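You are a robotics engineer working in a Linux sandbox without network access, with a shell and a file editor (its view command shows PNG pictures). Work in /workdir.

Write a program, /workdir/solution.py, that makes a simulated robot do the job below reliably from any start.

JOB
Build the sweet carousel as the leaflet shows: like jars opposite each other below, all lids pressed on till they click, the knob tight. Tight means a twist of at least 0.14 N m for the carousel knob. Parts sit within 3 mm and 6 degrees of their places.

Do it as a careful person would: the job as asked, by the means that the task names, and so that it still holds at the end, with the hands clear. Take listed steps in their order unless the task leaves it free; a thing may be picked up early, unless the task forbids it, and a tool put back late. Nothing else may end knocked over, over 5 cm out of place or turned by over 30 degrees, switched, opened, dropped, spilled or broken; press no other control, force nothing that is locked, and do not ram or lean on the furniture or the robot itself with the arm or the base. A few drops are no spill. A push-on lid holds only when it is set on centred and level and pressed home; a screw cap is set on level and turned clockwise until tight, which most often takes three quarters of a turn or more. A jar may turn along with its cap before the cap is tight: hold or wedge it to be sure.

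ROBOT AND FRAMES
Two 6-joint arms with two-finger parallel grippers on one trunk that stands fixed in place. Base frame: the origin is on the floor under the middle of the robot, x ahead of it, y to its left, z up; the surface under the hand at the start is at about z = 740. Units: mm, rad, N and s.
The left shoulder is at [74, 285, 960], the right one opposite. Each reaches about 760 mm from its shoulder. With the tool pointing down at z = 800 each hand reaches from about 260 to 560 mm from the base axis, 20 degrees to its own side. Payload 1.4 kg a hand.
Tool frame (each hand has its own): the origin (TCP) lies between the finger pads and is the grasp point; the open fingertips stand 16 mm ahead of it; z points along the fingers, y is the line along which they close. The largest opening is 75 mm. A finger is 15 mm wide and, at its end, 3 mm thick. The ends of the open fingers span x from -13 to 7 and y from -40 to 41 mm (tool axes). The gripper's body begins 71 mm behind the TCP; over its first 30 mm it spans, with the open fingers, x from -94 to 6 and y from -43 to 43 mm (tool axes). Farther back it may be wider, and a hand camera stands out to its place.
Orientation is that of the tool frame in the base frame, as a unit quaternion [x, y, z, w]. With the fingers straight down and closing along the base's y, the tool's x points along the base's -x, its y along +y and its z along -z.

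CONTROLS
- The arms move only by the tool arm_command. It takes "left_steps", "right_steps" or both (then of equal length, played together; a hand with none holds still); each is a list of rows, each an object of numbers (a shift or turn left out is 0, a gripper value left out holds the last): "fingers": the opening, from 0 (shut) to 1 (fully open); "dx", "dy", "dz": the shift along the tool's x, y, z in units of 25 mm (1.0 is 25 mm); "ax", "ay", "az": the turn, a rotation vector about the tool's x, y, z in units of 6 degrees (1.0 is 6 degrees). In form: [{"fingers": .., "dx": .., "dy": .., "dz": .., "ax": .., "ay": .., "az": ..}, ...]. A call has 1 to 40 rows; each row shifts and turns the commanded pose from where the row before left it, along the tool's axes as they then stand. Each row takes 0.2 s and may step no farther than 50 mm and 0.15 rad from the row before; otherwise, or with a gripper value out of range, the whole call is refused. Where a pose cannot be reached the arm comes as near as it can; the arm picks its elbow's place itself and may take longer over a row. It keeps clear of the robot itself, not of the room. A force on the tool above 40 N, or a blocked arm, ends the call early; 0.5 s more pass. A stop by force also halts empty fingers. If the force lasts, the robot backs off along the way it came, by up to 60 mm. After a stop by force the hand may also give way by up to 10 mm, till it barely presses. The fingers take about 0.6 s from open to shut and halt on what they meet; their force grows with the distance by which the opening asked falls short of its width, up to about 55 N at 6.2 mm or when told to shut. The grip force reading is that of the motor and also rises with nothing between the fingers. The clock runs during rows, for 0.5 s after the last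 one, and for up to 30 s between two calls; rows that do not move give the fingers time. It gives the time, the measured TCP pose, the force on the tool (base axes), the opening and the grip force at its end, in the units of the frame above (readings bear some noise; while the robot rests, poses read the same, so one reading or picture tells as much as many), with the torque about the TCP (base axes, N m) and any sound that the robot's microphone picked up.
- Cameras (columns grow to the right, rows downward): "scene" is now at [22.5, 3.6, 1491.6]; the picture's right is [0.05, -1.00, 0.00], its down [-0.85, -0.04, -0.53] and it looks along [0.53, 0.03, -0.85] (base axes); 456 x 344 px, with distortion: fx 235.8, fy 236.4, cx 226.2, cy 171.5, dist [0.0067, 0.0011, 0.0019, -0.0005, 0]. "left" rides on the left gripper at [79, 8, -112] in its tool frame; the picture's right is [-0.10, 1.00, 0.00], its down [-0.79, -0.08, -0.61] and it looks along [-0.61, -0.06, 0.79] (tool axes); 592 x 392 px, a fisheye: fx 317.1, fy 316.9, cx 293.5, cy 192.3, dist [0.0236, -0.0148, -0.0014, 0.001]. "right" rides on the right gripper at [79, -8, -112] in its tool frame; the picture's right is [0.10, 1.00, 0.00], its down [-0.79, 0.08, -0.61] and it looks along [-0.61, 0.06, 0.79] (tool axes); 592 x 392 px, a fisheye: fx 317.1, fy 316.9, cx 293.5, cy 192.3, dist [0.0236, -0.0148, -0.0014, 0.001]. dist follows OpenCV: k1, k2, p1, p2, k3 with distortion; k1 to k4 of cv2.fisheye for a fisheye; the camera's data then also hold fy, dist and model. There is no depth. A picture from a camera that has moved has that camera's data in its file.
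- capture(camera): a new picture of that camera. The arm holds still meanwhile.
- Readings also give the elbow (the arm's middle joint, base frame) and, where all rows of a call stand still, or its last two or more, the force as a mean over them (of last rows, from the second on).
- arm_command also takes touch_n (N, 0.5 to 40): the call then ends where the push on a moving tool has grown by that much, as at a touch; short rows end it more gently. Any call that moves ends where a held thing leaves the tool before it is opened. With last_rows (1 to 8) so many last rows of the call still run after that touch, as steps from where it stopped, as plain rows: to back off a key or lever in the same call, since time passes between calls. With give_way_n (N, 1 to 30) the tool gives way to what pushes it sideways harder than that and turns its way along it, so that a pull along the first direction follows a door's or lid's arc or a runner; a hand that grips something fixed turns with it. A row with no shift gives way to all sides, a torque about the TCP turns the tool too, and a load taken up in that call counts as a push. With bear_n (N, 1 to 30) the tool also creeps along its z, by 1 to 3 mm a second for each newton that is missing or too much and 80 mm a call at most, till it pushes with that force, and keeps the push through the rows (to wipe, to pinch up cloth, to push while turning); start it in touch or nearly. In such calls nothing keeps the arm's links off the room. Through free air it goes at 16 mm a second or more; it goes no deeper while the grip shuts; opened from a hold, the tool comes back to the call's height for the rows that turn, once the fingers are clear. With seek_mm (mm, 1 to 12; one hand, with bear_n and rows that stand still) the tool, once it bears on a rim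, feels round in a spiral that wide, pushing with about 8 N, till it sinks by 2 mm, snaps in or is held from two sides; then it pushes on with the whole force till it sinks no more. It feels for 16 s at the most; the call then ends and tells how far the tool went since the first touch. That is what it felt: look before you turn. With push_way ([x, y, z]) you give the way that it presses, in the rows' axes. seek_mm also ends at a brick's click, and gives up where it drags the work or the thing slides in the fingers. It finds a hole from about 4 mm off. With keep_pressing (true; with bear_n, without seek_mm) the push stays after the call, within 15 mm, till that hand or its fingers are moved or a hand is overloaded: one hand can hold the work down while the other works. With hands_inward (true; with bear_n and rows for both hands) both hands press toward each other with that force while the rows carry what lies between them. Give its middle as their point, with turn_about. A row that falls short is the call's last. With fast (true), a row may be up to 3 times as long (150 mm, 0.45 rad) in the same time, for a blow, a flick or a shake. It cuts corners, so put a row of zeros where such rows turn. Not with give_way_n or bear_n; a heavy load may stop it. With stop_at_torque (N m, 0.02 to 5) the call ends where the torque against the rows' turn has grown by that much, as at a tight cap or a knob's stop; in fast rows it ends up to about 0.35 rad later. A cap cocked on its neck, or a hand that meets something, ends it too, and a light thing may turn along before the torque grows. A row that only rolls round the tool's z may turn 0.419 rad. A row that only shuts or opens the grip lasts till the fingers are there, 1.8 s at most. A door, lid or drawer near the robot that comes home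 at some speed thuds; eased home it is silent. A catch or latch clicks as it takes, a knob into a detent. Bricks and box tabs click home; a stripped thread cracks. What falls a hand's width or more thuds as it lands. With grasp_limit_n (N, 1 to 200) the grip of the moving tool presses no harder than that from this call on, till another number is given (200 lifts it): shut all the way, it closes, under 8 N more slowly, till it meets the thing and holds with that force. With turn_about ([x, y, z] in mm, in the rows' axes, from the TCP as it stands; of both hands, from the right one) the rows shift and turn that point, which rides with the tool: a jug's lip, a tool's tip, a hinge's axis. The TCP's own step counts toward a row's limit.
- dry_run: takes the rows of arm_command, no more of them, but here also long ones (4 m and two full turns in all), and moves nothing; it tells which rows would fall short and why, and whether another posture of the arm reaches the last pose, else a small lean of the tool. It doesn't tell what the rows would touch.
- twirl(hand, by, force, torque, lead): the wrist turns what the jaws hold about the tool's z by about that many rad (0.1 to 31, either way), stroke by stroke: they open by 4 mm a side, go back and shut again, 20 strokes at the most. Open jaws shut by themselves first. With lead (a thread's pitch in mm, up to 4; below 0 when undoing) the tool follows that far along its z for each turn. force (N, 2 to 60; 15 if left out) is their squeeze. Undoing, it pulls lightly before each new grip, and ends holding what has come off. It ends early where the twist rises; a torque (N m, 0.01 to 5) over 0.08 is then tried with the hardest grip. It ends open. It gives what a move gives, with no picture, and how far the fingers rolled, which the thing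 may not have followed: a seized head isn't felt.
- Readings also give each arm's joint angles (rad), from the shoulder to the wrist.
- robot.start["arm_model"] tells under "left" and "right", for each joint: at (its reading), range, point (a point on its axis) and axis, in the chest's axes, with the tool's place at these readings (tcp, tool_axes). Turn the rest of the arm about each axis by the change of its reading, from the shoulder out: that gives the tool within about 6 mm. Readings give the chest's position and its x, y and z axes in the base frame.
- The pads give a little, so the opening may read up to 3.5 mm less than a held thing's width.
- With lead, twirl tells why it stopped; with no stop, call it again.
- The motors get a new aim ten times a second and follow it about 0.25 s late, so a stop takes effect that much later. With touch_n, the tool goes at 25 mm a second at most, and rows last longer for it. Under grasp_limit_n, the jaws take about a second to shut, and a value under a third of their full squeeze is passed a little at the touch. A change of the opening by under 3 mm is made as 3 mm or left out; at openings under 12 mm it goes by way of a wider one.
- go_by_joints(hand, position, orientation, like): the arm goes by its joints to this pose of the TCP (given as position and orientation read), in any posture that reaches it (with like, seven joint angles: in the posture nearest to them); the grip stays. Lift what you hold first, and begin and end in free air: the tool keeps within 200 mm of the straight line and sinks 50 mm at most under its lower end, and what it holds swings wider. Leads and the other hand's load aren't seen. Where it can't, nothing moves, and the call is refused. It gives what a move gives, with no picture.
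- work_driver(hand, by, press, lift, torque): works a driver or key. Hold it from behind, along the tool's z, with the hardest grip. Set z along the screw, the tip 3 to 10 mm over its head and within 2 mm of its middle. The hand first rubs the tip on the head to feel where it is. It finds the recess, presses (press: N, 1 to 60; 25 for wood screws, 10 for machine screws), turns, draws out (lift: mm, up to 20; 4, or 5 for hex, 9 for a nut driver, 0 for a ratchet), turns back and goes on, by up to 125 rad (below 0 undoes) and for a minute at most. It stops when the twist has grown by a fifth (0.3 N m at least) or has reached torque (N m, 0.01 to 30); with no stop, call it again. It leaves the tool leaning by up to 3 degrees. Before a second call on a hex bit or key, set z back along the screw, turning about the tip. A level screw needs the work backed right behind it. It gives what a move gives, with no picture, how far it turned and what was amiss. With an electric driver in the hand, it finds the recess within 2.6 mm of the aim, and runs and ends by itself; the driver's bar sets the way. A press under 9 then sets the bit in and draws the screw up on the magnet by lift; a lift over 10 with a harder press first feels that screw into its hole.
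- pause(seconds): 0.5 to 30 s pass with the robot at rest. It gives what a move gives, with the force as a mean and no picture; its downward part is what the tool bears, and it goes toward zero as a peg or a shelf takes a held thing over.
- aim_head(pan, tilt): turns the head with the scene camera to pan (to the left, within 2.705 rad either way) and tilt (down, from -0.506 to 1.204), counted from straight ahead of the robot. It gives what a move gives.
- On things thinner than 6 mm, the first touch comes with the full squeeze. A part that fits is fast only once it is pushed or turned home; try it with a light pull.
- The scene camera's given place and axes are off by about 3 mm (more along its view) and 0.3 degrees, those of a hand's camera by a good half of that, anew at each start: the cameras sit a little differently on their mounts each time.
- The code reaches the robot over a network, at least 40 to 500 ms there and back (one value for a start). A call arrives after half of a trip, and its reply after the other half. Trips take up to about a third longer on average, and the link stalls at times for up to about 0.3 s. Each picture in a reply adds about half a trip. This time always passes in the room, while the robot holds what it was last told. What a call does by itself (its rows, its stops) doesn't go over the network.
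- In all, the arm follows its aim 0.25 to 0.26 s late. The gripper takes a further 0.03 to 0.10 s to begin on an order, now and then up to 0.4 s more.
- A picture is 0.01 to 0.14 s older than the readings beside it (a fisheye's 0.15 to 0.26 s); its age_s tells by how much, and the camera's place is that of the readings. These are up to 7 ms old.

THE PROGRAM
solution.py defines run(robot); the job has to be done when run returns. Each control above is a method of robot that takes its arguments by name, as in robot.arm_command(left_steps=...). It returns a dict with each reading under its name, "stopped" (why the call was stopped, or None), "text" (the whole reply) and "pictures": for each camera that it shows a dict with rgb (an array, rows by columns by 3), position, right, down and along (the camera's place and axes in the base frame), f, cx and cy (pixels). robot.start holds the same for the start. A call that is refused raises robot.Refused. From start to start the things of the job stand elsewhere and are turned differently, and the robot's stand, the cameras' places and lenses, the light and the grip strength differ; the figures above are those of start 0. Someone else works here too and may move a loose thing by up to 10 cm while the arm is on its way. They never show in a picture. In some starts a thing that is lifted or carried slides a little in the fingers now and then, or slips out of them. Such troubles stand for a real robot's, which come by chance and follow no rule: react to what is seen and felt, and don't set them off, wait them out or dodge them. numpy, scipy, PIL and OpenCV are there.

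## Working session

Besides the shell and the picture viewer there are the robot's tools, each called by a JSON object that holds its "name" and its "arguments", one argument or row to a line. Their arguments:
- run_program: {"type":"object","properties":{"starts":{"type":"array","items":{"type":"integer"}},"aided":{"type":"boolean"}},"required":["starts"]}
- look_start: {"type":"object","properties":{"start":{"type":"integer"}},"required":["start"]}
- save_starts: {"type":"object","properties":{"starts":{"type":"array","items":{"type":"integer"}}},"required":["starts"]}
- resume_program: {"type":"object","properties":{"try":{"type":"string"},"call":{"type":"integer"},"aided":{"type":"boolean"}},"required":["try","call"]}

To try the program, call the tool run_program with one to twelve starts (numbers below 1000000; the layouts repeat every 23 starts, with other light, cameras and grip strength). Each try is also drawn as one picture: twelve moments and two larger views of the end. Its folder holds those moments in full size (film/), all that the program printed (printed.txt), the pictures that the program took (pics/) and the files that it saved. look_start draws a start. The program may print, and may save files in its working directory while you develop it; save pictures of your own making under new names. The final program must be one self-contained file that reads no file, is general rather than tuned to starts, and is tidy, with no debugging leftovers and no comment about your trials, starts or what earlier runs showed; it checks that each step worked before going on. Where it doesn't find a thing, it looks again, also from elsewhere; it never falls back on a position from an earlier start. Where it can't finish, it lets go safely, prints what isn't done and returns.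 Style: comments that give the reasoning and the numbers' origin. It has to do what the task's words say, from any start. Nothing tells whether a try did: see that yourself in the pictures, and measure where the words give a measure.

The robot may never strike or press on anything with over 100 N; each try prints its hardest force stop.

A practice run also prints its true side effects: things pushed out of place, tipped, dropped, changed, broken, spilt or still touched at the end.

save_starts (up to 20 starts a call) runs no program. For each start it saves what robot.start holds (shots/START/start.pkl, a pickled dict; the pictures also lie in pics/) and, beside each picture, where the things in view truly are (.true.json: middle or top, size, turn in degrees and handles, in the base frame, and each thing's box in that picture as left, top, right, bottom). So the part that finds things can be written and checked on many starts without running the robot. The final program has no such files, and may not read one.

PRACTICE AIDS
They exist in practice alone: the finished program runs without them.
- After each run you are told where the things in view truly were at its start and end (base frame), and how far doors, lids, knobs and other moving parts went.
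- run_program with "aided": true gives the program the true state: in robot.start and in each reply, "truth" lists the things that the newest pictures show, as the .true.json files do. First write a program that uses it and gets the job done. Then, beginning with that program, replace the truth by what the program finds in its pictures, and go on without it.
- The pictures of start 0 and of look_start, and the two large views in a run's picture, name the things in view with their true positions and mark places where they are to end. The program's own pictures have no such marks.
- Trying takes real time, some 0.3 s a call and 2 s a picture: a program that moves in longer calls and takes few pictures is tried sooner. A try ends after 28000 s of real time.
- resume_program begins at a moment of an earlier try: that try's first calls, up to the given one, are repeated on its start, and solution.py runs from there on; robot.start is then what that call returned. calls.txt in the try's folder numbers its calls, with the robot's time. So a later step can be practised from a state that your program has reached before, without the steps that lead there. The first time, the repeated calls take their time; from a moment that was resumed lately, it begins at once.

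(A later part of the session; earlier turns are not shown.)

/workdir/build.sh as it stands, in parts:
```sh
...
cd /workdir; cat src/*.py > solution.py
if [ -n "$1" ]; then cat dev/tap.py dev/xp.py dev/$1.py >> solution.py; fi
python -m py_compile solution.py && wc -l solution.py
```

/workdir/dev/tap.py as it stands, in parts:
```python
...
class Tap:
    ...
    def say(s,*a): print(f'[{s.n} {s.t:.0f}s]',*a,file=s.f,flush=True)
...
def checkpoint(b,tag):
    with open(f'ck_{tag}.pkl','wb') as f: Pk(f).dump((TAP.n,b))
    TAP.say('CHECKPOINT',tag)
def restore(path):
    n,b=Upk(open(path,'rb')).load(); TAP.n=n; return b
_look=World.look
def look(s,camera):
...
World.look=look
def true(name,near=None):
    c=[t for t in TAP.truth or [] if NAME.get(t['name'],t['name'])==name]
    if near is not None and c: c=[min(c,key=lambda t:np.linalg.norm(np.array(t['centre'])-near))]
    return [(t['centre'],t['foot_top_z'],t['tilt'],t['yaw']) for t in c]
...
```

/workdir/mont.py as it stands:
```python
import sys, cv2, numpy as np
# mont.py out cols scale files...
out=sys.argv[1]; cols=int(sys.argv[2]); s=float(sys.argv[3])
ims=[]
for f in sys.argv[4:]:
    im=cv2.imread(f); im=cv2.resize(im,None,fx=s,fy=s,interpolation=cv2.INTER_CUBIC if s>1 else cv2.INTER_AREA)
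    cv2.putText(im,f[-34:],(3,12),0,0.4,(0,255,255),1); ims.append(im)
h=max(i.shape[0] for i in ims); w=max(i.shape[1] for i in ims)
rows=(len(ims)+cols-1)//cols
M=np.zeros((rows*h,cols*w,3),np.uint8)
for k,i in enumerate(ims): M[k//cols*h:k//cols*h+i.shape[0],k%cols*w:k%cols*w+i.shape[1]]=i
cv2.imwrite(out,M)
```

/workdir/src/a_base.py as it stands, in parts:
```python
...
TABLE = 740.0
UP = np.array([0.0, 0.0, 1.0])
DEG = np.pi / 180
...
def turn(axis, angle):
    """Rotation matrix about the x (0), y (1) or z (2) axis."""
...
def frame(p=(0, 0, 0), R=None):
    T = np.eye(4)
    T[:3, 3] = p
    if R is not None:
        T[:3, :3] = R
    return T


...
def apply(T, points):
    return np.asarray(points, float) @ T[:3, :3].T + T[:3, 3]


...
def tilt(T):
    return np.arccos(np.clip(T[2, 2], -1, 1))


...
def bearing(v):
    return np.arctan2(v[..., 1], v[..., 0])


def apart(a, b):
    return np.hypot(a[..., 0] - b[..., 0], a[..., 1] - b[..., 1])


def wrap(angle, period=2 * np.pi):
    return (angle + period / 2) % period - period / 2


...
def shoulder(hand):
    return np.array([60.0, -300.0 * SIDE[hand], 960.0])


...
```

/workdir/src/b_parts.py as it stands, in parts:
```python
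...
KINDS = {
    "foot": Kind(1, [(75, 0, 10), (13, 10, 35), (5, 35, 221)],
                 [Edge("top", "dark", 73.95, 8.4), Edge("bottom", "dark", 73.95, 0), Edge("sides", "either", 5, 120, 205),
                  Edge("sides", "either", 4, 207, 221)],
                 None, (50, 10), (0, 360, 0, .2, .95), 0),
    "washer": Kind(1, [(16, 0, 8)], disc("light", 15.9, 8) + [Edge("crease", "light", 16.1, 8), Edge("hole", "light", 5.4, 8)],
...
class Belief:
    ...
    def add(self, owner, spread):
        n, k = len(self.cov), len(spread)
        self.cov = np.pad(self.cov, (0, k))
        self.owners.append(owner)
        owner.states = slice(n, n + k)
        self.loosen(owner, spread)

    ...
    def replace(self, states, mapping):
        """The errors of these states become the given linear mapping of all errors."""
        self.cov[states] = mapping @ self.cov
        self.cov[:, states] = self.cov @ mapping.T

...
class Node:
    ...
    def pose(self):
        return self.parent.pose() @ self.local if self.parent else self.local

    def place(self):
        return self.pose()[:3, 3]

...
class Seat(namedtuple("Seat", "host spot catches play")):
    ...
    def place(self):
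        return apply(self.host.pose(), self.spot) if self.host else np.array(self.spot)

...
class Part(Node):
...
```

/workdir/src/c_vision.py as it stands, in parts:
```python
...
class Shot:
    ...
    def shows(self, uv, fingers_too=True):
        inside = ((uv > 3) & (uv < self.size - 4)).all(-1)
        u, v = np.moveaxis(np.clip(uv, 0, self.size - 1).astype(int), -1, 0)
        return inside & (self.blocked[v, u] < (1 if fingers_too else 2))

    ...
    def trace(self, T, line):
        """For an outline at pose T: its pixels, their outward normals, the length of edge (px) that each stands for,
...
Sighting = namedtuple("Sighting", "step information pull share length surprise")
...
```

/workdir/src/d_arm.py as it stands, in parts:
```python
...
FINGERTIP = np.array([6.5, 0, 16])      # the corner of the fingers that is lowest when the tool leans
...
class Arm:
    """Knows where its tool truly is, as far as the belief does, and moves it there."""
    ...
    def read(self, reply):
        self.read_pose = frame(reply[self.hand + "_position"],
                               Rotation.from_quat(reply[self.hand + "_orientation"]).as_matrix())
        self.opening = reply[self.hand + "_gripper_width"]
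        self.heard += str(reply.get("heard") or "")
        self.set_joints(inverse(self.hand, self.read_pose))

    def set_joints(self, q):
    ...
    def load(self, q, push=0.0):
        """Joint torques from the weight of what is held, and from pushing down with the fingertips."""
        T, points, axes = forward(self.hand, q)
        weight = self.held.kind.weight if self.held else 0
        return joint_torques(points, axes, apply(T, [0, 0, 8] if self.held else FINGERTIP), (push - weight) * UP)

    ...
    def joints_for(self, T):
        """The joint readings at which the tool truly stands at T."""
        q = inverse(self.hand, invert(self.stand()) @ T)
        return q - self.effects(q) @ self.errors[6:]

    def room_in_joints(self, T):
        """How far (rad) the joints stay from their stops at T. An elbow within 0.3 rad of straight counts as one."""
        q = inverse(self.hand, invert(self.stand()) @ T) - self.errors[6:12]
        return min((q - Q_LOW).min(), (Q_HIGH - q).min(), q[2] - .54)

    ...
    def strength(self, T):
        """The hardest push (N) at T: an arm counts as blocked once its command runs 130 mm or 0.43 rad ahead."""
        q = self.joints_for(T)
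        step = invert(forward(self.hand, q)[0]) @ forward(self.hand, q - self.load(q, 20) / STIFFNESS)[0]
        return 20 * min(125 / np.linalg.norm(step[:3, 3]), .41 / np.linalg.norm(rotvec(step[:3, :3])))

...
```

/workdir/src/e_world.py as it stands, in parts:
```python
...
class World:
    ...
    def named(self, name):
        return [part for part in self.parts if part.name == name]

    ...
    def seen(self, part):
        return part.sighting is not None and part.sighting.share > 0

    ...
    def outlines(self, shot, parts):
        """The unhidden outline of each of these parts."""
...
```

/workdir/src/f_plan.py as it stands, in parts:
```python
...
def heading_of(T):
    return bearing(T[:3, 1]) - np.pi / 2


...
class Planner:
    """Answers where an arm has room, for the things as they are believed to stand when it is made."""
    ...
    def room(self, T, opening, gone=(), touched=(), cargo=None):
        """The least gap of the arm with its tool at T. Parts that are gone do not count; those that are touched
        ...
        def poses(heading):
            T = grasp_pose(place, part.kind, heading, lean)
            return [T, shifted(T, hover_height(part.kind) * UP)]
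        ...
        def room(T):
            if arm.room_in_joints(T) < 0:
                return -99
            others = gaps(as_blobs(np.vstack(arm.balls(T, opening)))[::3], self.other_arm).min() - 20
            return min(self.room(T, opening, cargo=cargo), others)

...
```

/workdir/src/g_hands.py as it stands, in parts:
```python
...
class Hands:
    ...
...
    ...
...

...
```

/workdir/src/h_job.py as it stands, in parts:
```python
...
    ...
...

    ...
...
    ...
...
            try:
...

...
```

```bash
    def absent(self, names, credit=1):
        """Those of these kinds of which a part is missing, or was seen less often than this."""
        return [name for name in names if KINDS[name].count > sum(
            not part.lost and (part.credit >= credit or not self.world.loose(part)) for part in self.world.named(name))]

    def find(self, names, credit=1):
        """Looks about till all parts of these kinds are known."""
        views = self.views()
        while self.absent(names, credit):
            if next(views, self) is self:
                raise Trouble("can't find the " + ", ".join(self.absent(names, credit)))

    def survey(self):
        """Finds the parts. Seeing them through its own camera from two sides also calibrates each arm."""
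        world = self.world
        self.unfold()
        world.look("scene")
        for arm in self.arms:
            places = sorted((part.place() for part in world.parts), key=lambda place: apart(place, shoulder(arm.hand)))
            self.peek(arm, np.mean(places[:8] or [world.middle], 0), 330, 60 * DEG, .3)
            self.peek(arm, world.middle + 40 * UP, 330, 38 * DEG)
        try:
            self.find(KINDS, credit=2)
        except Trouble as trouble:
            print(f"Starting although it {trouble}.")
        self.area = cv2.convexHull(np.float32([world.middle[:2]] + [part.place()[:2] for part in world.parts if not part.lost]))

    # -- taking

    def take(self, arm, part, lean):
        """Picks a part up. False if it turns out to stand elsewhere, so that a new plan is needed."""
        kind, planner, planned = part.kind, self.planner(arm), part.place()
        heading, opening = planner.pick(part, lean)[1], open_width(kind)

        def above(height):
            return shifted(grasp_pose(part.place(), kind, heading, lean), height * UP)

        # The first look is from above all the clutter, since things may have been moved meanwhile.
        rise = max(CLUTTER_TOP + 15 - TABLE - kind.grip[1], hover_height(kind) + 20)
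        views = [shifted(above(rise), -back * ray(heading)) for back in np.array([1, .6, .3, 0]) * (15 + rise * np.tan(lean))]
        views = [T for T in views if arm.room_in_joints(T) > .05 and planner.room(T, opening) > 15]
        for view in views[:1] + [None]:
            self.travel(arm, above(hover_height(kind)) if view is None else view, opening)
            self.world.look(arm.hand)
            if not self.world.seen(part) and (view is None or self.world.missed(part)):
                self.lose(part)
            if part.lost or apart(part.place(), planned) > 12 or self.planner(arm).room(above(0), opening, touched=(part, "table")) < 1:
                return False
        arm.move(above(0))
        self.close_on(arm, part)
        start = arm.pose()
        arm.move(shifted(start, hover_height(kind) * UP + 15 * (UP - ray(heading)) * (part.seat is None)), step=15)
        return True

    def close_on(self, arm, part):
        # A tier is heavy for its narrow hub; 35 N hold everything else with a wide margin.
        arm.grip(0, grasp_limit_n=200 if part.kind.pockets else 35)
        # The pads give by up to 3.5 mm.
        if not -5 < arm.opening - 2 * part.kind.grip[0] < 2.5:
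            felt = arm.opening
            arm.grip(open_width(part.kind))
            self.withdraw(arm, part)
            self.world.belief.loosen(part, play(8))
            raise Trouble(f"the fingers closed to {felt:.0f} mm on the {part.name}")
        # The fingers bring the part to their middle and square it to their faces.
        T, tool = part.pose(), arm.pose()
        across = tool[:3, 1] @ T[:3, :3]
        skew = np.cross(across, UP)
        held = T @ nudge(np.r_[0, 0, 0, skew * across[2]])
        held[:3, 3] -= tool[:3, 1] * (tool[:3, 1] @ (apply(held, [0, 0, part.kind.grip[1] + 4]) - tool[:3, 3]))
        kept = np.eye(6)
        kept[:3, :3] -= np.outer(across, across)
        kept[3:, 3:] -= np.outer(skew, skew)
        part.hang(arm, held, kept, play(.3, .3, .5))
        arm.held = part

    def still_holds(self, arm):
        arm.grip(0)
        return arm.opening > 10

    def lose(self, part):
        """The part isn't where it was believed to be; it will be looked for on the table."""
        part.reset(None, frame([*part.place()[:2], TABLE]), play(10))
        part.lost, part.fitted, part.seat = True, False, None

    # -- setting down

    def spread(self, part, host):
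        """How well a part's place is known across its host's axis: the standard deviation in the worse direction."""
        mapping = part.motion_against(host)[:2]
        return np.sqrt(np.linalg.eigvalsh(mapping @ self.world.belief.cov @ mapping.T).max())

    def inspect(self, arm, seat, spread):
        """Looks at the held part over its seat. The hand's camera judges distance poorly, so the head helps out."""
        world, part = self.world, arm.held
        hosts = seat.host.chain() if seat.host else []
        stack = [other for other in world.parts if hosts and hosts[-1] in other.chain()]
        part_seen, stack_seen = False, not hosts
        for camera in (arm.hand, "scene"):
            world.look(camera)
            part_seen, stack_seen = part_seen or world.seen(part), stack_seen or any(map(world.seen, stack))
            if seat.tier() and world.missed(seat.host):
                world.jostle(seat.host, spun=15)
            elif part_seen and stack_seen and (not hosts or self.spread(part, seat.host) < spread):
                return
        if not stack_seen:
            world.belief.loosen(hosts[-1], play(35))
            raise Trouble("the carousel isn't where it was")
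        if not part_seen:
            raise Trouble(f"the {part.name} doesn't show in the hand")

    def lower(self, arm, seat):
        """Brings the held part over a seat and lowers it in as far as the hand can go."""
        part, top = arm.held, max(seat.catches, default=0)

        def plan():
            strain, heading, slide = self.planner(arm).setting(part, part.local, seat)
            if strain == np.inf:
                raise Trouble(f"the {part.name} can't be set down as it is held")
            return heading, slide

        def at(height, aside=0):
            return tool_for(part.local, seat.place() + height * UP + aside, heading)

        heading, slide = plan()
        self.travel(arm, at(top + 30))
        self.inspect(arm, seat, 3)
        heading, slide = plan()
        arm.move(at(top + 7))
        if seat.catches:
            self.inspect(arm, seat, .6)
            # The joints' friction swallows small corrections, so each is made with a fresh run-up.
            for _ in range(3):
                if apart(part.place(), seat.place()) > .8:
                    arm.move(at(top + 28))
                    arm.move(at(top + 7))
        try:
            for catch in seat.catches:
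                # The soft arm presses with about 2 N if the part catches. Circling then lets it find the way in.
                arm.move(at(catch - 9), free=False)
                for radius in (2.5, 4, 5.5, None):
                    if (part.place() - seat.place())[2] < catch - min(4, catch / 2):
                        break
                    if radius is None:
                        raise Trouble(f"the {part.name} catches on its way down")
                    arm.follow([at(catch - 12, radius * np.sin(np.pi * u) * ray(4 * np.pi * u))
                                for u in np.arange(1, 13) / 12], free=False)
            if min(seat.catches, default=9) > slide + 8:
                arm.move(at(slide - 3), free=False)
        except Trouble:
            if self.still_holds(arm):
                arm.move(at(top + 30), free=False)
            raise

    def let_go(self, arm, seat):
        """Opens the fingers and draws them away. Till a picture shows it, the part is only roughly in its seat."""
        part = arm.held
        if seat.host:
            self.world.jostle(seat.host)
        part.seat, arm.held = seat, None
        part.settle(play(1.2, 2.2, 2.5, 10 * bool(part.kind.pockets)) * (seat.play > 0))
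        arm.grip(open_width(part.kind, 7))
        self.withdraw(arm, part, seat.host or "table")
        if not seat.host:
            part.seat, part.credit = None, 1

    def confirm(self, arm, part):
        """Looks whether a part on the carousel sits in its seat, from other sides too before it says no."""
        world, seat, ever_seen = self.world, part.seat, False
        middle = seat.place() + part.kind.solids[-1][2] / 2 * UP
        for view in ("here", .5, "scene", -.5):
            if view in ("here", "scene"):
                world.look(arm.hand if view == "here" else view)
            else:
                self.peek(arm, middle, 220, 35 * DEG, view)
            ever_seen |= world.seen(part)
            # The job allows 3 mm and 6 degrees; a loaded tier leans by up to 4 degrees on the spindle.
            off = part.local[:3, 3] - seat.spot
            part.fitted = (world.seen(part) and np.hypot(*off[:2]) < 2.4 and abs(off[2]) < 2.2
                           and tilt(part.local) < (5.5 if part.kind.pockets else 4) * DEG)
            if part.fitted:
                part.settle(play(0, spun=10 if part.spin_unknown() else 2))
                return
            if not world.seen(part):
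                world.jostle(part, spun=15)
                world.belief.loosen(part, play(3, 4, 5))
        if not ever_seen:
            self.lose(part)
        raise Trouble(f"the {part.name} doesn't sit in its place")

    def free_spot(self, arm, part, hold, taker=None, lean=None):
        """A seat on the table where the arm can set a part down, and the taker, if any, can get it with this lean."""
        arms = [arm, taker or arm]
        planners = [self.planner(a) for a in arms]
        places = np.array([place for place in grid(self.world.middle, 700, 25)
                           if cv2.pointPolygonTest(self.area, tuple(place[:2]), False) >= 0])
        columns = np.array([blob(place, part.kind.solids[0][0], 100) for place in places])
        room = gaps(columns, planners[0].but((part, "table"))).min(1)
        # An arm is most at ease about 450 mm from its shoulder.
        unease = np.max([abs(apart(places, shoulder(a.hand)) - 450) for a in arms], 0) - 3 * np.minimum(room, 45)
        options = [(np.inf, None)]
        for i in [i for i in np.argsort(unease) if room[i] > 12][:30:2]:
            seat = Seat(None, places[i], (), play(1, spun=2))
            strain = planners[0].setting(part, hold, seat)[0] + 10 / room[i]
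            options.append((strain + (planners[1].pick(part, lean, places[i])[0] if taker else 0), seat))
        strain, seat = cheapest(options)
        if strain == np.inf:
            raise Trouble(f"there is no free spot for the {part.name}")
        return seat

    def empty_hands(self):
        """After a mishap: stands what is still held on the table, and notes what has slipped away."""
        for arm in self.arms:
            part = arm.held
            if part and self.still_holds(arm):
                seat = self.free_spot(arm, part, part.local)
                self.lower(arm, seat)
                self.let_go(arm, seat)
            elif part:
                self.lose(part)
                arm.held = None
E
cat > src/h_job.py <<'E'


# ---------------------------------------------------------------- the job

LEANS = np.array([15, 25, 32, 38, 44, 50, 55, 60, 65]) * DEG
# Heights above the foot's underside: the top of the threaded stud, and the spindle's shoulder below it.
STUD_TOP, SHOULDER = 221.0, 208.0
# The knob rests 4 mm down on the stud and is tight with its underside about on the shoulder.
KNOB_REST, KNOB_PITCH = STUD_TOP - 4, 1.25
POCKET_FLOOR, POCKET_DEPTH = 3.0, 7.0
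LID_DEPTH = 7.6         # how far a lid comes down over its jar: 7 mm when set on, 8.3 when pressed home
TIPS_APART = 14.0       # the opening for pressing with both fingertips


class Job(Hands):
    def fitted(self, *names):
        return [part for name in names for part in self.world.named(name) if part.fitted]

    def facing(self, arm, tier, place):
        """The turn of a tier that brings this place on it to the side nearest the arm."""
        return wrap(bearing(shoulder(arm.hand) - tier.place()) - bearing(place - tier.place()))

    @staticmethod
    def bother(angle):
        """What turning a tier by this angle costs, on the scale of the planner's strain."""
        return 1 + .4 * abs(angle) if angle else 0

    # -- from the table into a seat

    def settings(self, arm, part, seats):
        """For each lean, the best (cost, seat, turn of its tier) for this arm to set such a part into."""
        options = {lean: [] for lean in LEANS}
        tier, ways = seats[0].tier(), [(seats, 0)]
        if tier:
            seat = min(seats, key=lambda seat: abs(self.facing(arm, tier, seat.place())))
            if abs(self.facing(arm, tier, seat.place())) > 20 * DEG:
                ways.append(([seat], self.facing(arm, tier, seat.place())))
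        for some, angle in ways:
            with (tier or part).turned(angle):
                planner = self.planner(arm)
                for seat, lean in itertools.product(some, LEANS):
                    strain = planner.setting(part, usual_hold(part.kind, lean), seat)[0]
                    # Far round the tier, the spindle and the other jars get between the camera and the seat.
                    strain += (self.facing(arm, tier, seat.place()) / (100 * DEG)) ** 4 if tier else 0
                    options[lean].append((strain + self.bother(angle), seat, angle))
        return {lean: cheapest(options[lean]) for lean in LEANS}

    def plans(self, parts, seats):
        """Ways to get on with these like parts, each a cost and an action with its arguments."""
        picks, sets = {}, {}
        for arm in self.arms:
            planner = self.planner(arm)
            for lean, setting in self.settings(arm, parts[0], seats).items():
                # At a middling lean the hand's camera sees both the sides and the tops of things.
                unease = ((lean - 38 * DEG) / (35 * DEG)) ** 2
                picks[arm, lean] = cheapest((planner.pick(part, lean)[0] + unease, part) for part in parts)
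                sets[arm, lean] = setting[0] + unease, *setting[1:]
        for (arm, lean), (cost, part) in picks.items():
            more, seat, angle = sets[arm, lean]
            yield (cost + more, self.drag, seat.tier(), angle) if angle else (cost + more, self.bring, arm, part, lean, seat)
        # A part that no single hold can bring to its seat is first stood where a better hold can be had.
        giver = min(picks, key=lambda key: picks[key][0])
        taker = min((key for key in sets if key[1] <= 50 * DEG), key=lambda key: sets[key][0])
        yield picks[giver][0] + sets[taker][0] + 2.5, self.hand_on, picks[giver][1], *giver, *taker

    def advance(self, seats):
        """Does the next thing toward fitting one more part. seats lists, for each kind, the seats that it may take."""
        self.find(seats)
        waiting = [part for name in seats for part in self.world.named(name) if not part.fitted]
        # A part that sits badly blocks its seat, so it is set anew first.
        waiting = [part for part in waiting if part.seat] or waiting
        kinds = {part.name: [other for other in waiting if other.name == part.name] for part in waiting}
        cost, action, *arguments = cheapest(plan for name, parts in kinds.items() for plan in self.plans(parts, seats[name]))
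        if cost == np.inf:
            self.peek(self.nearest_arms(waiting[0].place())[0], waiting[0].place())
            raise Trouble(f"no arm can bring the {waiting[0].name} to its place")
        action(*arguments)

    def hand_on(self, part, arm, lean, taker, its_lean):
        seat = self.free_spot(arm, part, usual_hold(part.kind, lean), taker, its_lean)
        self.bring(arm, part, lean, seat)

    def bring(self, arm, part, lean, seat):
        if not self.take(arm, part, lean):
            return
        for tries_left in (2, 1, 0):
            try:
                self.lower(arm, seat)
                if part.name == "knob" and seat.host:
                    self.start_thread(arm, seat)
                break
            except Trouble as trouble:
                holds = self.still_holds(arm)
                # What slips out right over its seat has most likely dropped into it.
                if not holds and seat.host and apart(part.place(), seat.place()) < 5:
                    break
                if not holds or not tries_left:
                    raise
                print(f"Once more, as {trouble}.")
        self.let_go(arm, seat)
        if seat.host:
            self.confirm(arm, part)

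    # -- turning a tier

    def drag(self, tier, angle):
        """Turns a tier toward this angle with the fingertips on its plate, between two pockets."""
        spacing, middle = 2 * np.pi / len(tier.kind.pockets), tier.place()
        # Under one spacing at a time, so that the pockets' pattern tells how far it truly went.
        angle = np.clip(angle, 12 * DEG - spacing, spacing - 12 * DEG)

        def at(arm, where, lean, height=0):
            own = bearing(middle - shoulder(arm.hand))
            point = middle + (tier.kind.solids[0][0] - 13) * ray(where) + (tier.kind.solids[0][2] + height) * UP
            return fingertip_pose(point, own + wrap(where - own - np.pi) / 2, lean)

        starts = bearing(tier.pose()[:3, 0]) + spacing * (np.arange(len(tier.kind.pockets)) + .5)
        options = []
        for arm, share in itertools.product(self.arms, (1, .7, .4)):
            planners = []
            for u in (0, .5, 1):
                with tier.turned(u * share * angle):
                    planners.append((u * share * angle, self.planner(arm)))
            for start, lean in itertools.product(starts, LEANS[1:6:2]):
                ends = wrap(start - bearing(shoulder(arm.hand) - middle)) + np.array([0, share * angle])
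                if abs(ends).max() < 115 * DEG:
                    strain = max(planner.strain([at(arm, start + done, lean, height) for height in (-4, 30)], 0, touched=(tier,))
                                 for done, planner in planners)
                    options.append((strain + 2 * (1 - share) + .2 * (ends ** 2).max(), arm, start, lean, share * angle))
        strain, arm, start, lean, angle = cheapest(options)
        if strain == np.inf:
            raise Trouble(f"no arm can turn the {tier.name}")
        self.travel(arm, at(arm, start, lean, 30), 0)
        # The plate tips by up to 6 mm under the finger. About 3 N grip it well, and the foot bears them.
        down = eased(lambda u: at(arm, start, lean, 30 - 35 * u), at(arm, start, lean, 30), at(arm, start, lean, -5), 12)
        arc = [at(arm, start + u * angle, lean, -5) for u in pace(abs(angle) * tier.kind.solids[0][0] / 9)]
        try:
            arm.follow(down + down[-1:] + arc, free=False, push=[0] * len(down) + [2.5] * (1 + len(arc)))
        finally:
            tier.spin_by(angle / 2, 0)
            self.world.jostle(tier, spun=20)
            self.withdraw(arm, tier)
        self.world.look(arm.hand)
        self.learn_spin(arm, tier)

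    def learn_spin(self, arm, tier):
        if tier.spin_unknown():
            self.world.look("scene")
        for aside in (0, .6, -.6):
            if tier.spin_unknown():
                self.peek(arm, tier.place(), 280, 45 * DEG, aside)
        if tier.spin_unknown():
            raise Trouble(f"can't see how the {tier.name} is turned")

    # -- pressing a lid home

    def pressing_pose(self, arm, lid, lean, height=0):
        top = apply(lid.pose(), [0, 0, lid.kind.solids[0][2]])
        return fingertip_pose(top + height * UP, bearing(top - shoulder(arm.hand)), lean)

    def pressings(self, lid):
        """Ways to press a lid, each (cost, turn of its tier, arm, lean, lid). An upright, near hand pushes hardest."""
        tier = lid.seat.tier()
        for arm in self.arms:
            facing = self.facing(arm, tier, lid.place())
            for angle in (0, facing) if abs(facing) > 15 * DEG else (0,):
                with tier.turned(angle):
                    planner = self.planner(arm)
                    poses = {lean: [self.pressing_pose(arm, lid, lean, height) for height in (-5, 25)]
                             for lean in np.arange(5, 41, 5) * DEG}
                for lean, (low, high) in poses.items():
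                    # Lids click at up to 20 N. Off to the side, the push also turns the tier.
                    weak = max(0, 27 + 4 * lid.failures - arm.strength(low)) / 3
                    aside = ((facing - angle) / (55 * DEG / (1 + lid.failures))) ** 4
                    strain = planner.strain([low, high], TIPS_APART, touched=lid.chain()[:2])
                    yield strain + weak + aside + self.bother(angle), angle, arm, lean, lid

    def press(self, arm, lean, lid):
        self.travel(arm, self.pressing_pose(arm, lid, lean, 25), TIPS_APART)
        self.world.belief.loosen(lid, play(1, 1, 1.5))
        self.confirm(arm, lid)
        self.travel(arm, self.pressing_pose(arm, lid, lean, 25), TIPS_APART)
        touch, force, arm.heard = self.pressing_pose(arm, lid, lean), 6, ""
        try:
            # A light push first tips the tier as far as it goes; the hard one starts from there.
            down = eased(lambda u: shifted(touch, 25 * (1 - u) * UP), arm.pose(), touch, 12)
            arm.follow(down + [touch] * 3, free=False, push=[0] * len(down) + [2, 4, force])
            touch = arm.pose()
            for more in np.unique(np.minimum([18, 23, 28, 33], arm.strength(touch))):
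                if not self.clicked(arm):
                    arm.follow([touch] * 4, free=False, push=np.linspace(force, more, 5)[1:], rest=2)
                    force = more
            arm.follow([touch] * 5, free=False, push=np.linspace(force, 0, 6)[1:], rest=0)
        except Trouble as trouble:
            print(f"Pressing ended early, as {trouble}.")
        self.world.jostle(lid, spun=15)
        self.withdraw(arm, *lid.chain()[:2])
        self.world.belief.loosen(lid, play(1, 1, 1.5))
        self.confirm(arm, lid)
        lid.fast = self.clicked(arm)
        if not lid.fast:
            lid.failures += 1
            # After two presses without a click it is lifted off and set on anew.
            lid.fitted = lid.failures % 2 == 1
            raise Trouble(f"the {lid.name} did not click at {force:.0f} N")

    @staticmethod
    def clicked(arm):
        return "snap" in arm.heard or "click" in arm.heard

    # -- screwing the knob on
    # The hand can't point straight down at that height, so it leans and swings about the spindle instead of rolling.

    def start_thread(self, arm, seat):
        """Turns the knob a little while it is still held, so that its thread bites before the fingers open."""
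        planner, hold, heading = self.planner(arm), arm.held.local, heading_of(arm.pose())

        def at(angle):
            return tool_for(hold, seat.place() - 4 * UP, heading - angle)

        angle = next((angle for angle in np.arange(60, 20, -10) * DEG
                      if planner.strain([at(angle)], arm.opening, touched=(seat.host,)) < 2), 20 * DEG)
        arm.follow([at(u * angle) for u in pace(angle / .09)], free=False)

    def swings(self, knob):
        """Ways to work the knob, each (cost, arm, lean, how far the hand can swing to either side)."""
        for arm in self.arms:
            planner, own = self.planner(arm), bearing(knob.place() - shoulder(arm.hand))
            for lean, span in itertools.product(np.arange(30, 61, 6) * DEG, np.arange(20, 61, 10) * DEG):
                poses = [grasp_pose(knob.place(), knob.kind, own + u * span, lean) for u in (1, -1, 0)]
                yield planner.strain(poses, open_width(knob.kind, 6), touched=knob.chain()) + 2 / span, arm, lean, span

    def screw(self):
        """Step: turns the knob clockwise, stroke by stroke, till the pads slip on it."""
        if not self.stack("knob", KNOB_REST):
            return False
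        world, knob = self.world, self.fitted("knob")[0]
        cost, arm, lean, span = cheapest(self.swings(knob))
        if cost == np.inf:
            raise Trouble("no arm can turn the knob")
        own, opening = bearing(knob.place() - shoulder(arm.hand)), open_width(knob.kind, 6)
        sink = KNOB_PITCH * span / np.pi

        def at(angle, height=0):
            return grasp_pose(knob.place() + height * UP, knob.kind, own + angle, lean)

        self.travel(arm, shifted(at(span, 25), -15 * ray(own + span)), opening)
        world.look(arm.hand)
        arm.move(at(span))
        firm = 0
        try:
            # Half as many strokes again as the thread's length calls for.
            for stroke in range(int(1.5 * (KNOB_REST - SHOULDER) / sink) + 4):
                arm.grip(0, grasp_limit_n=45)
                if not -5 < arm.opening - 2 * knob.kind.grip[0] < 2.5:
                    knob.fitted = False
                    raise Trouble(f"the fingers closed to {arm.opening:.0f} mm on the knob")
                reply = arm.follow([at(span * (1 - 2 * u), -1 - sink * u) for u in pace(2 * span / .13)], free=False, rest=2)
                # Turning freely, the joints' friction reads as up to 0.12 N m; at 45 N the pads slip at over 0.25.
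                firm = firm + 1 if reply[arm.hand + "_moment"][2] > .22 else 0
                knob.local[2, 3] = max(SHOULDER + .5, knob.local[2, 3] - sink * (firm == 0))
                world.belief.loosen(knob, play(0, .5))
                if firm == 2:
                    break
                arm.follow([at(span * (2 * u - 1)) for u in pace(2 * span / .145)], opening)
                if stroke % 6 == 5:
                    world.look(arm.hand)
        finally:
            arm.grip(opening)
            self.withdraw(arm, knob)
        knob.seat = knob.seat._replace(spot=np.array([0, 0, SHOULDER + 1]))
        world.belief.loosen(knob, play(.5, 2.5, 1.5))
        world.jostle(self.fitted("small tier")[0], spun=15)
        if firm < 2:
            raise Trouble("the knob turns without getting tight")
        self.confirm(arm, knob)
        knob.fast = True
        return True

    # -- the steps: each call does one more thing, and tells whether the step is complete

    def stack(self, name, height):
        """Step: threads a part onto the spindle, to rest with its underside at this height."""
        if not self.fitted(name):
            self.find(["foot"])
            catches = tuple(edge - height for edge in (STUD_TOP, SHOULDER) if edge > height)
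            # The holes are up to 0.4 mm wider than the spindle, which lets a tier lean by a few degrees.
            loose = play(.5, .6, 2.5) if KINDS[name].pockets else play(.3, .4, .7)
            self.advance({name: [Seat(self.world.named("foot")[0], np.array([0, 0, height]), catches, loose)]})
        return bool(self.fitted(name))

    def fill(self, tier_name, *names):
        """Step: stands jars in a tier's pockets. With two kinds, those alike go opposite each other."""
        tier = self.fitted(tier_name)[0]
        pockets = [Seat(tier, np.r_[place, POCKET_FLOOR], (POCKET_DEPTH,), play(.7, .4, .7)) for place in tier.kind.pockets]
        filled = {i: jar.name for i, pocket in enumerate(pockets) for jar in self.fitted(*names)
                  if np.array_equal(jar.seat.spot, pocket.spot)}
        if len(filled) < len(pockets):
            self.learn_spin(self.nearest_arms(tier.place())[0], tier)
            self.advance({name: [pocket for i, pocket in enumerate(pockets) if i not in filled
                                 and all((other == name) == ((i - k) % len(names) == 0) for k, other in filled.items())]
                          for name in names if len(self.fitted(name)) < KINDS[name].count})
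        return len(filled) == len(pockets)

    def cap(self, name, *jar_names):
        """Step: sets a lid on each jar and presses it till it clicks. The tier is turned only when nothing is handy."""
        jars, lids = self.fitted(*jar_names), self.fitted(name)
        bare = [jar for jar in jars if not any(lid.parent is jar for lid in lids)]
        if not bare and all(lid.fast for lid in lids):
            return True
        tier = jars[0].parent
        self.learn_spin(self.nearest_arms(tier.place())[0], tier)
        ways = [way for lid in lids if not lid.fast for way in self.pressings(lid)]
        cost, angle, *how = cheapest(ways + [(1e9, 0)])
        if how and not angle:
            self.press(*how)
        elif bare:
            self.advance({name: [Seat(jar, np.array([0, 0, jar.kind.solids[-1][2] - LID_DEPTH]), (LID_DEPTH,), play(.3, .7, 1))
                                 for jar in bare]})
        elif how:
            self.drag(tier, angle)
        else:
            raise Trouble(f"no arm can press the {name}")
        return False

    def persist(self, step, *arguments):
        """Repeats a step till it is complete. It gives up when the same trouble comes for the fourth time."""
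        troubles = []
        for _ in range(50):
            try:
                self.empty_hands()
                if step(*arguments):
                    return
            except (Trouble, self.robot.Refused) as trouble:
                troubles.append(str(trouble))
                if troubles.count(str(trouble)) == 4:
                    raise Trouble(trouble)
                print(f"Trying again, as {trouble}.")
        raise Trouble("it does not get on")

    def finish(self):
        """Leaves nothing in the fingers and both arms clear of the table."""
        for action, *arguments in [(self.empty_hands,)] + [(self.park, arm) for arm in self.arms]:
            try:
                action(*arguments)
            except (Trouble, self.robot.Refused) as trouble:
                print(f"While clearing the hands: {trouble}.")

    def steps(self):
        """The leaflet's steps; the foot already stands on the table. Each part rests on the one before it."""
        return [("the washer", self.stack, "washer", 35),
                ("the large tier", self.stack, "large tier", 43),
                ("the large jars", self.fill, "large tier", "grape jar", "lemon jar"),
                ("the white lids", self.cap, "white lid", "grape jar", "lemon jar"),
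                ("the sleeve", self.stack, "sleeve", 73),
                ("the small tier", self.stack, "small tier", 148),
                ("the knob", self.screw),
                ("the mint jars", self.fill, "small tier", "mint jar"),
                ("the blue lids", self.cap, "blue lid", "mint jar")]


def run(robot):
    job = Job(robot)
    steps = job.steps()
    try:
        job.survey()
        while steps:
            job.persist(*steps[0][1:])
            print(f"Done: {steps.pop(0)[0]}.")
    except (Trouble, robot.Refused) as trouble:
        print(f"Giving up, as {trouble}. Not done: {', '.join(step[0] for step in steps)}.")
    job.finish()
E
python - <<'E'
def sub(f,a,b):
    s=open(f).read(); assert s.count(a)==1,(f,a,s.count(a)); open(f,'w').write(s.replace(a,b))
f='/workdir/src/d_arm.py'
sub(f,'''def eased(path, A, B, step):
    """Poses along path(0..1) from A to B on a cosine's pace; a radian of turning counts as 300 mm."""
    length = max(np.linalg.norm(B[:3, 3] - A[:3, 3]), 300 * np.linalg.norm(rotvec(A[:3, :3].T @ B[:3, :3])))
    n = max(3, int(np.ceil(1.57 * length / step)))
    return [path(u) for u in (1 - np.cos(np.pi * np.arange(1, n + 1) / n)) / 2]
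''','''def pace(steps):
    """Shares up to 1 on a cosine's pace, for a way that is so many of its longest steps long."""
    n = max(3, int(np.ceil(np.pi / 2 * steps)))
    return (1 - np.cos(np.pi * np.arange(1, n + 1) / n)) / 2


def eased(path, A, B, step):
    """Poses along path(0..1) from A to B; a radian of turning counts as 300 mm."""
    length = max(np.linalg.norm(B[:3, 3] - A[:3, 3]), 300 * np.linalg.norm(rotvec(A[:3, :3].T @ B[:3, :3])))
    return [path(u) for u in pace(length / step)]
''')
sub('/workdir/src/h_job.py','''        knob.fast = True
''','')
sub('/workdir/src/b_parts.py',"# a lid that has clicked, or the knob once it is tight","# a lid that has clicked")
E
./build.sh
```

```text
1879 solution.py
```

```bash
cd /workdir; wc -l src/*.py; python - <<'E'
def sub(f,a,b):
    s=open(f).read(); assert s.count(a)==1,(f,a,s.count(a)); open(f,'w').write(s.replace(a,b))
f='dev/tap.py'
s=open(f).read(); i=s.index("_look=World.look"); j=s.index("def true(")
s=s[:i]+'''def short(p): return p.name[0]+p.name.split()[-1][0]+str([q for q in p.belief.owners if getattr(q,'name',0)==p.name].index(p))
_look=World.look
def look(s,camera):
    before={p:p.place() for p in s.parts}
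    shot=_look(s,camera); im=cv2.resize(shot.image[...,::-1].astype(np.uint8),None,fx=1.5,fy=1.5,interpolation=cv2.INTER_CUBIC)
    for p,line in s.outlines(shot,[p for p in s.parts if p.sighting and not p.lost]).items():
        uv=shot.trace(p.pose(),line)[0]
        for u in uv[shot.shows(uv,p.parent is not shot.camera.parent)]: cv2.circle(im,tuple(np.round(((u+.5)*1.5-.5)*16).astype(int).tolist()),10,(255,255,0) if p.sighting.share else (0,0,255),-1,cv2.LINE_AA,4)
    cv2.imwrite(f'o{TAP.n:03d}.jpg',im if camera=='scene' else im[::-1,::-1])
    def jump(p): return 999 if p not in before else np.linalg.norm(p.place()-before[p])
    TAP.say('  look',camera,' '.join('%s:%.1f/%d'%(short(p),p.sighting.share,p.sighting.surprise)+('*%d'%jump(p) if jump(p)>5 else '')+'!'*p.lost for p in s.parts if p.sighting and (p.sighting.share<.6 or p.sighting.surprise>8 or isinstance(p.parent,Arm) or jump(p)>5)),'n',sum(s.seen(p) for p in s.parts))
    return shot
World.look=look
'''+s[j:]
open(f,'w').write(s)
E
cat > dev/xp.py <<'E'
def fmt(x):
    if isinstance(x,Part): return short(x)+str(x.place().round().astype(int))
    if isinstance(x,Arm): return x.hand
    if isinstance(x,Seat): return 'seat'+str(x.place().round().astype(int))
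    if isinstance(x,float): return '%.0f'%(x/DEG)
    return str(x)
def logged(cls,name,after=None):
    f=getattr(cls,name)
    def g(s,*a,**k):
        if not after: TAP.say(name,*map(fmt,a))
        try: return f(s,*a,**k)
        finally:
            if after: TAP.say('  '+name,*after(s,*a))
    setattr(cls,name,g)
for n in ('bring','drag','press','hand_on','lose','start_thread'): logged(Job,n)
def tru(p):
    t=true(p.name,p.place()+p.kind.solids[-1][2]/2*UP)
    if not t: return ''
    d=apply(p.pose(),[0,0,p.kind.solids[-1][2]/2])-t[0][0]
    return 'err%s t%s'%(d,t[0][2]) if np.linalg.norm(d)<25 else ''
logged(Job,'inspect',lambda s,arm,seat,_:(arm.held.place()-seat.place(),'sd %.2f'%(s.spread(arm.held,seat.host) if seat.host else 0),'tilt %.1f'%(tilt(arm.held.pose())/DEG),tru(arm.held),tru(seat.host) if seat.host else ''))
logged(Job,'lower',lambda s,arm,seat:(arm.held.place()-seat.place(),'hd %.0f'%(wrap(heading_of(arm.pose())-bearing(seat.place()-shoulder(arm.hand)))/DEG),'q3 %.2f'%arm.q[2]))
_settle=Part.settle
def settle(p,slack=0):
    if sys._getframe(1).f_code.co_name=='confirm': TAP.say('  fitted',short(p),p.local[:3,3]-p.seat.spot,'tilt %.1f'%(tilt(p.local)/DEG),'share %.2f'%p.sighting.share,tru(p))
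    _settle(p,slack)
Part.settle=settle
_spin=Part.spin_by
def spin_by(p,a,d):
    if p.parent: TAP.say('  spin',short(p),'%.0f'%(a/DEG))
    _spin(p,a,d)
Part.spin_by=spin_by
_follow=Arm.follow
def follow(a,poses,opening=None,free=True,push=0.0,rest=1):
    r=_follow(a,poses,opening,free,push,rest); c=sys._getframe(1).f_code.co_name
    if c=='lower': TAP.say('  wiggle',a.pose()[:3,3]-poses[-1][:3,3])
    if c=='drag' or c=='press' and np.max(push)>5: TAP.say('  push %.0f'%np.ravel(push)[-1],a.pose()[:3,3]-poses[-1][:3,3],np.array(r[a.hand+'_force']))
    if c=='screw' and not free: TAP.say('  stroke %.2f'%r[a.hand+'_moment'][2],a.pose()[:3,3]-poses[-1][:3,3],'z %.1f'%TAP.job.world.named('knob')[0].local[2,3])
    return r
Arm.follow=follow
import builtins
def print(*a,**k):
    if 'file' in k: return builtins.print(*a,**k)
    TAP.say('PRINT',*a)
    if not str(a[0]).startswith('Done'): builtins.print('%d %.0fs'%(TAP.n,TAP.t),*a)
def whole(robot,resume=None,first=0,last=9):
    job=TAP.job=restore(resume) if resume else Job(robot); steps=list(enumerate(job.steps()))[first:last]
    try:
        if not resume:
            job.survey(); TAP.say('LAYOUT',[(p.name,p.place()[:2].round().tolist()) for p in job.world.parts]); checkpoint(job,'0')
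        for i,st in steps:
            job.persist(*st[1:]); print('Done',st[0]); checkpoint(job,str(i+1))
    except (Trouble,robot.Refused) as t: print('GIVING UP',t)
    job.finish(); print('end')
E
cat > dev/mock.py <<'E'
import pickle,sys,time,glob,re
src=''.join(open(f).read() for f in sorted(glob.glob('/workdir/src/*.py'))); exec(compile(src,'sol','exec'))
LAY=pickle.load(open('/workdir/dev/layouts.pkl','rb'))
class R:
    class Refused(Exception): pass
    def __init__(s,k): s.start=pickle.load(open(f'/workdir/shots/{k}/start.pkl','rb'))
def look(s,c):
    S['looks']+=1
    for p in s.parts:
        p.sighting=Sighting(0,0,0,1,100,0); p.credit=3
        if getattr(p,'rest',0): p.spin_by(p.rest,0); p.rest=0
    s.belief.cov*=0
World.look=look
def follow(a,poses,opening=None,free=True,push=0,rest=1):
    fr=sys._getframe(1); c=fr.f_code.co_name
    if c=='move': c=fr.f_back.f_code.co_name
    if opening is not None: a.opening=opening
    S['t']+=.2*(len(poses)+rest)+.7
    if c in('travel','park','unfold'):
        pl=Planner(J.world,a); m=min(pl.room(T,a.opening,cargo=a.held and (a.held,a.held.local)) for T in poses[1:-2] or poses)
        if m<3: S['log'].append('gap%.0f'%m)
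    j=min(a.room_in_joints(T) for T in poses)
    if j<-.02: S['log'].append('J%s%.2f'%(c,j))
    a.set_joints(a.joints_for(poses[-1]))
    if c=='press' and np.max(push)>19: a.heard+='snap'
    if c=='screw' and not free: S['strokes']+=1
    return {a.hand+'_moment':[0,0,.3*(J.world.named('knob')[0].local[2,3]<209)]}
Arm.follow=follow
def grip(a,opening,**k):
    S['t']+=1.3
    if opening==0:
        p=a.held or min(J.world.parts,key=lambda p:np.linalg.norm(apply(p.pose(),[0,0,p.kind.grip[1] if p.kind.grip else 999])-apply(a.pose(),FINGERTIP))); opening=2*p.kind.grip[0]
    a.opening=opening
Arm.grip=grip
def wrapm(name,f2):
    f=getattr(Job,name)
    def g(s,*a): S['log'].append(f2(*a)); return f(s,*a)
    setattr(Job,name,g)
wrapm('bring',lambda arm,p,lean,seat:'%s%s%.0f'%(''.join(w[0] for w in p.name.split()),arm.hand[0].upper(),lean/DEG)+'>'*(seat.host is None))
wrapm('press',lambda arm,lean,lid:'P%s%.0f/%.0fN'%(arm.hand[0].upper(),lean/DEG,arm.strength(J.pressing_pose(arm,lid,lean))))
_sb=Part.spin_by
def sb(p,a,d):
    if sys._getframe(1).f_code.co_name=='drag': p.rest=a; S['log'].append('T%.0f'%(2*a/DEG))
    _sb(p,a,d)
Part.spin_by=sb
_set=Planner.setting
def setting(s,part,hold,seat):
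    r=_set(s,part,hold,seat)
    if sys._getframe(1).f_code.co_name=='plan' and (r[2] or r[0]>1.5): S['log'].append('(%.1f,%d)'%(r[0],r[2])) if not S['log'][-1].startswith('(') else 0
    return r
Planner.setting=setting
_pick=Planner.pick
def pick(s,*a):
    r=_pick(s,*a)
    if sys._getframe(1).f_code.co_name=='take' and r[0]>1.5: S['log'].append('[%.1f]'%r[0])
    return r
Planner.pick=pick
for k in map(int,sys.argv[1:]):
    S=dict(t=0,looks=0,log=[],strokes=0); J=Job(R(k)); t0=time.time(); rng=np.random.default_rng(k)
    for a in J.arms: a.errors[:]=0; a.known=None
    for n in KINDS:
        L=[c for m,c in LAY[k] if m==n][:KINDS[n].count]
        while len(L)<KINDS[n].count:
            c=np.array({'knob':(722,-13)}.get(n,(0,0))) if k==14 else rng.uniform((300,-300),(550,100))
            if k==14 or min(apart(c,d) for _,d in LAY[k])>75: L.append(c); LAY[k].append((n,c))
        for c in L: J.world.add(n).local=frame([*c,TABLE],turn(2,rng.uniform(0,6)))
    try:
        J.survey()
        for st in J.steps(): J.persist(*st[1:])
    except Trouble as t: S['log'].append('FAIL '+str(t))
    J.finish()
    print(k,'t%.0f l%d s%d cpu%.0f'%(S['t'],S['looks'],S['strokes'],time.time()-t0),' '.join(S['log']),flush=True)
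E
export OMP_NUM_THREADS=1; timeout 500 python dev/mock.py 0 11 2>&1 | tail -30
```

```text
  159 src/a_base.py
  230 src/b_parts.py
  194 src/c_vision.py
  216 src/d_arm.py
  232 src/e_world.py
  165 src/f_plan.py
  312 src/g_hands.py
  371 src/h_job.py
 1879 total
0 t1181 l127 s22 cpu23 wR50 (2.2,80) ltL44 (1.9,80) gjR38 ljL38 T-78 ljR38 T-78 gjR38 wlR38 PL25/24N wlR44 PR20/26N wlL44 T-78 wlR44 T-62 PR25/25N T-78 PR25/25N sL50 (0.5,10) stR44 kL44 mjR44 mjL50 T-108 mjR38 blL38 PL25/25N blR44 T106 blL44 PL25/25N T108 PL25/25N
Trying again, as no arm can bring the large tier to its place.
Trying again, as no arm can bring the large tier to its place.
Trying again, as no arm can bring the large tier to its place.
11 t85 l14 s0 cpu6 wL50 (2.2,80) FAIL no arm can bring the large tier to its place
```

```bash
cd /workdir; ls runs/009_start11 runs/009_start11/film runs/009_start11/pics | head -50 | tr '\n' ' '; python mont.py v/a.png 2 1.5 shots/11/pics/000_scene.png $(ls runs/009_start11/pics/*scene.png | tail -1) $(ls runs/009_start11/film/* | tail -2)
```

```text
runs/009_start11: calls.txt ck_survey.pkl film film.png log.pkl o003.jpg o005.jpg o007.jpg o009.jpg o013.jpg pics printed.txt solution.py trace.txt  runs/009_start11/film: 00_0s.png 01_7s.png 02_7s.png 03_13s.png 04_13s.png 05_22s.png 06_22s.png 07_30s.png 08_36s.png 09_45s.png 10_45s.png 11_47s.png  runs/009_start11/pics: 000_left.json 000_left.png 000_right.json 000_right.png 000_scene.json 000_scene.png 005_scene.json 005_scene.png 008_left.json 008_left.png 010_left.json 010_left.png 013_left.json 013_left.png 019_right.json 019_right.png 
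```

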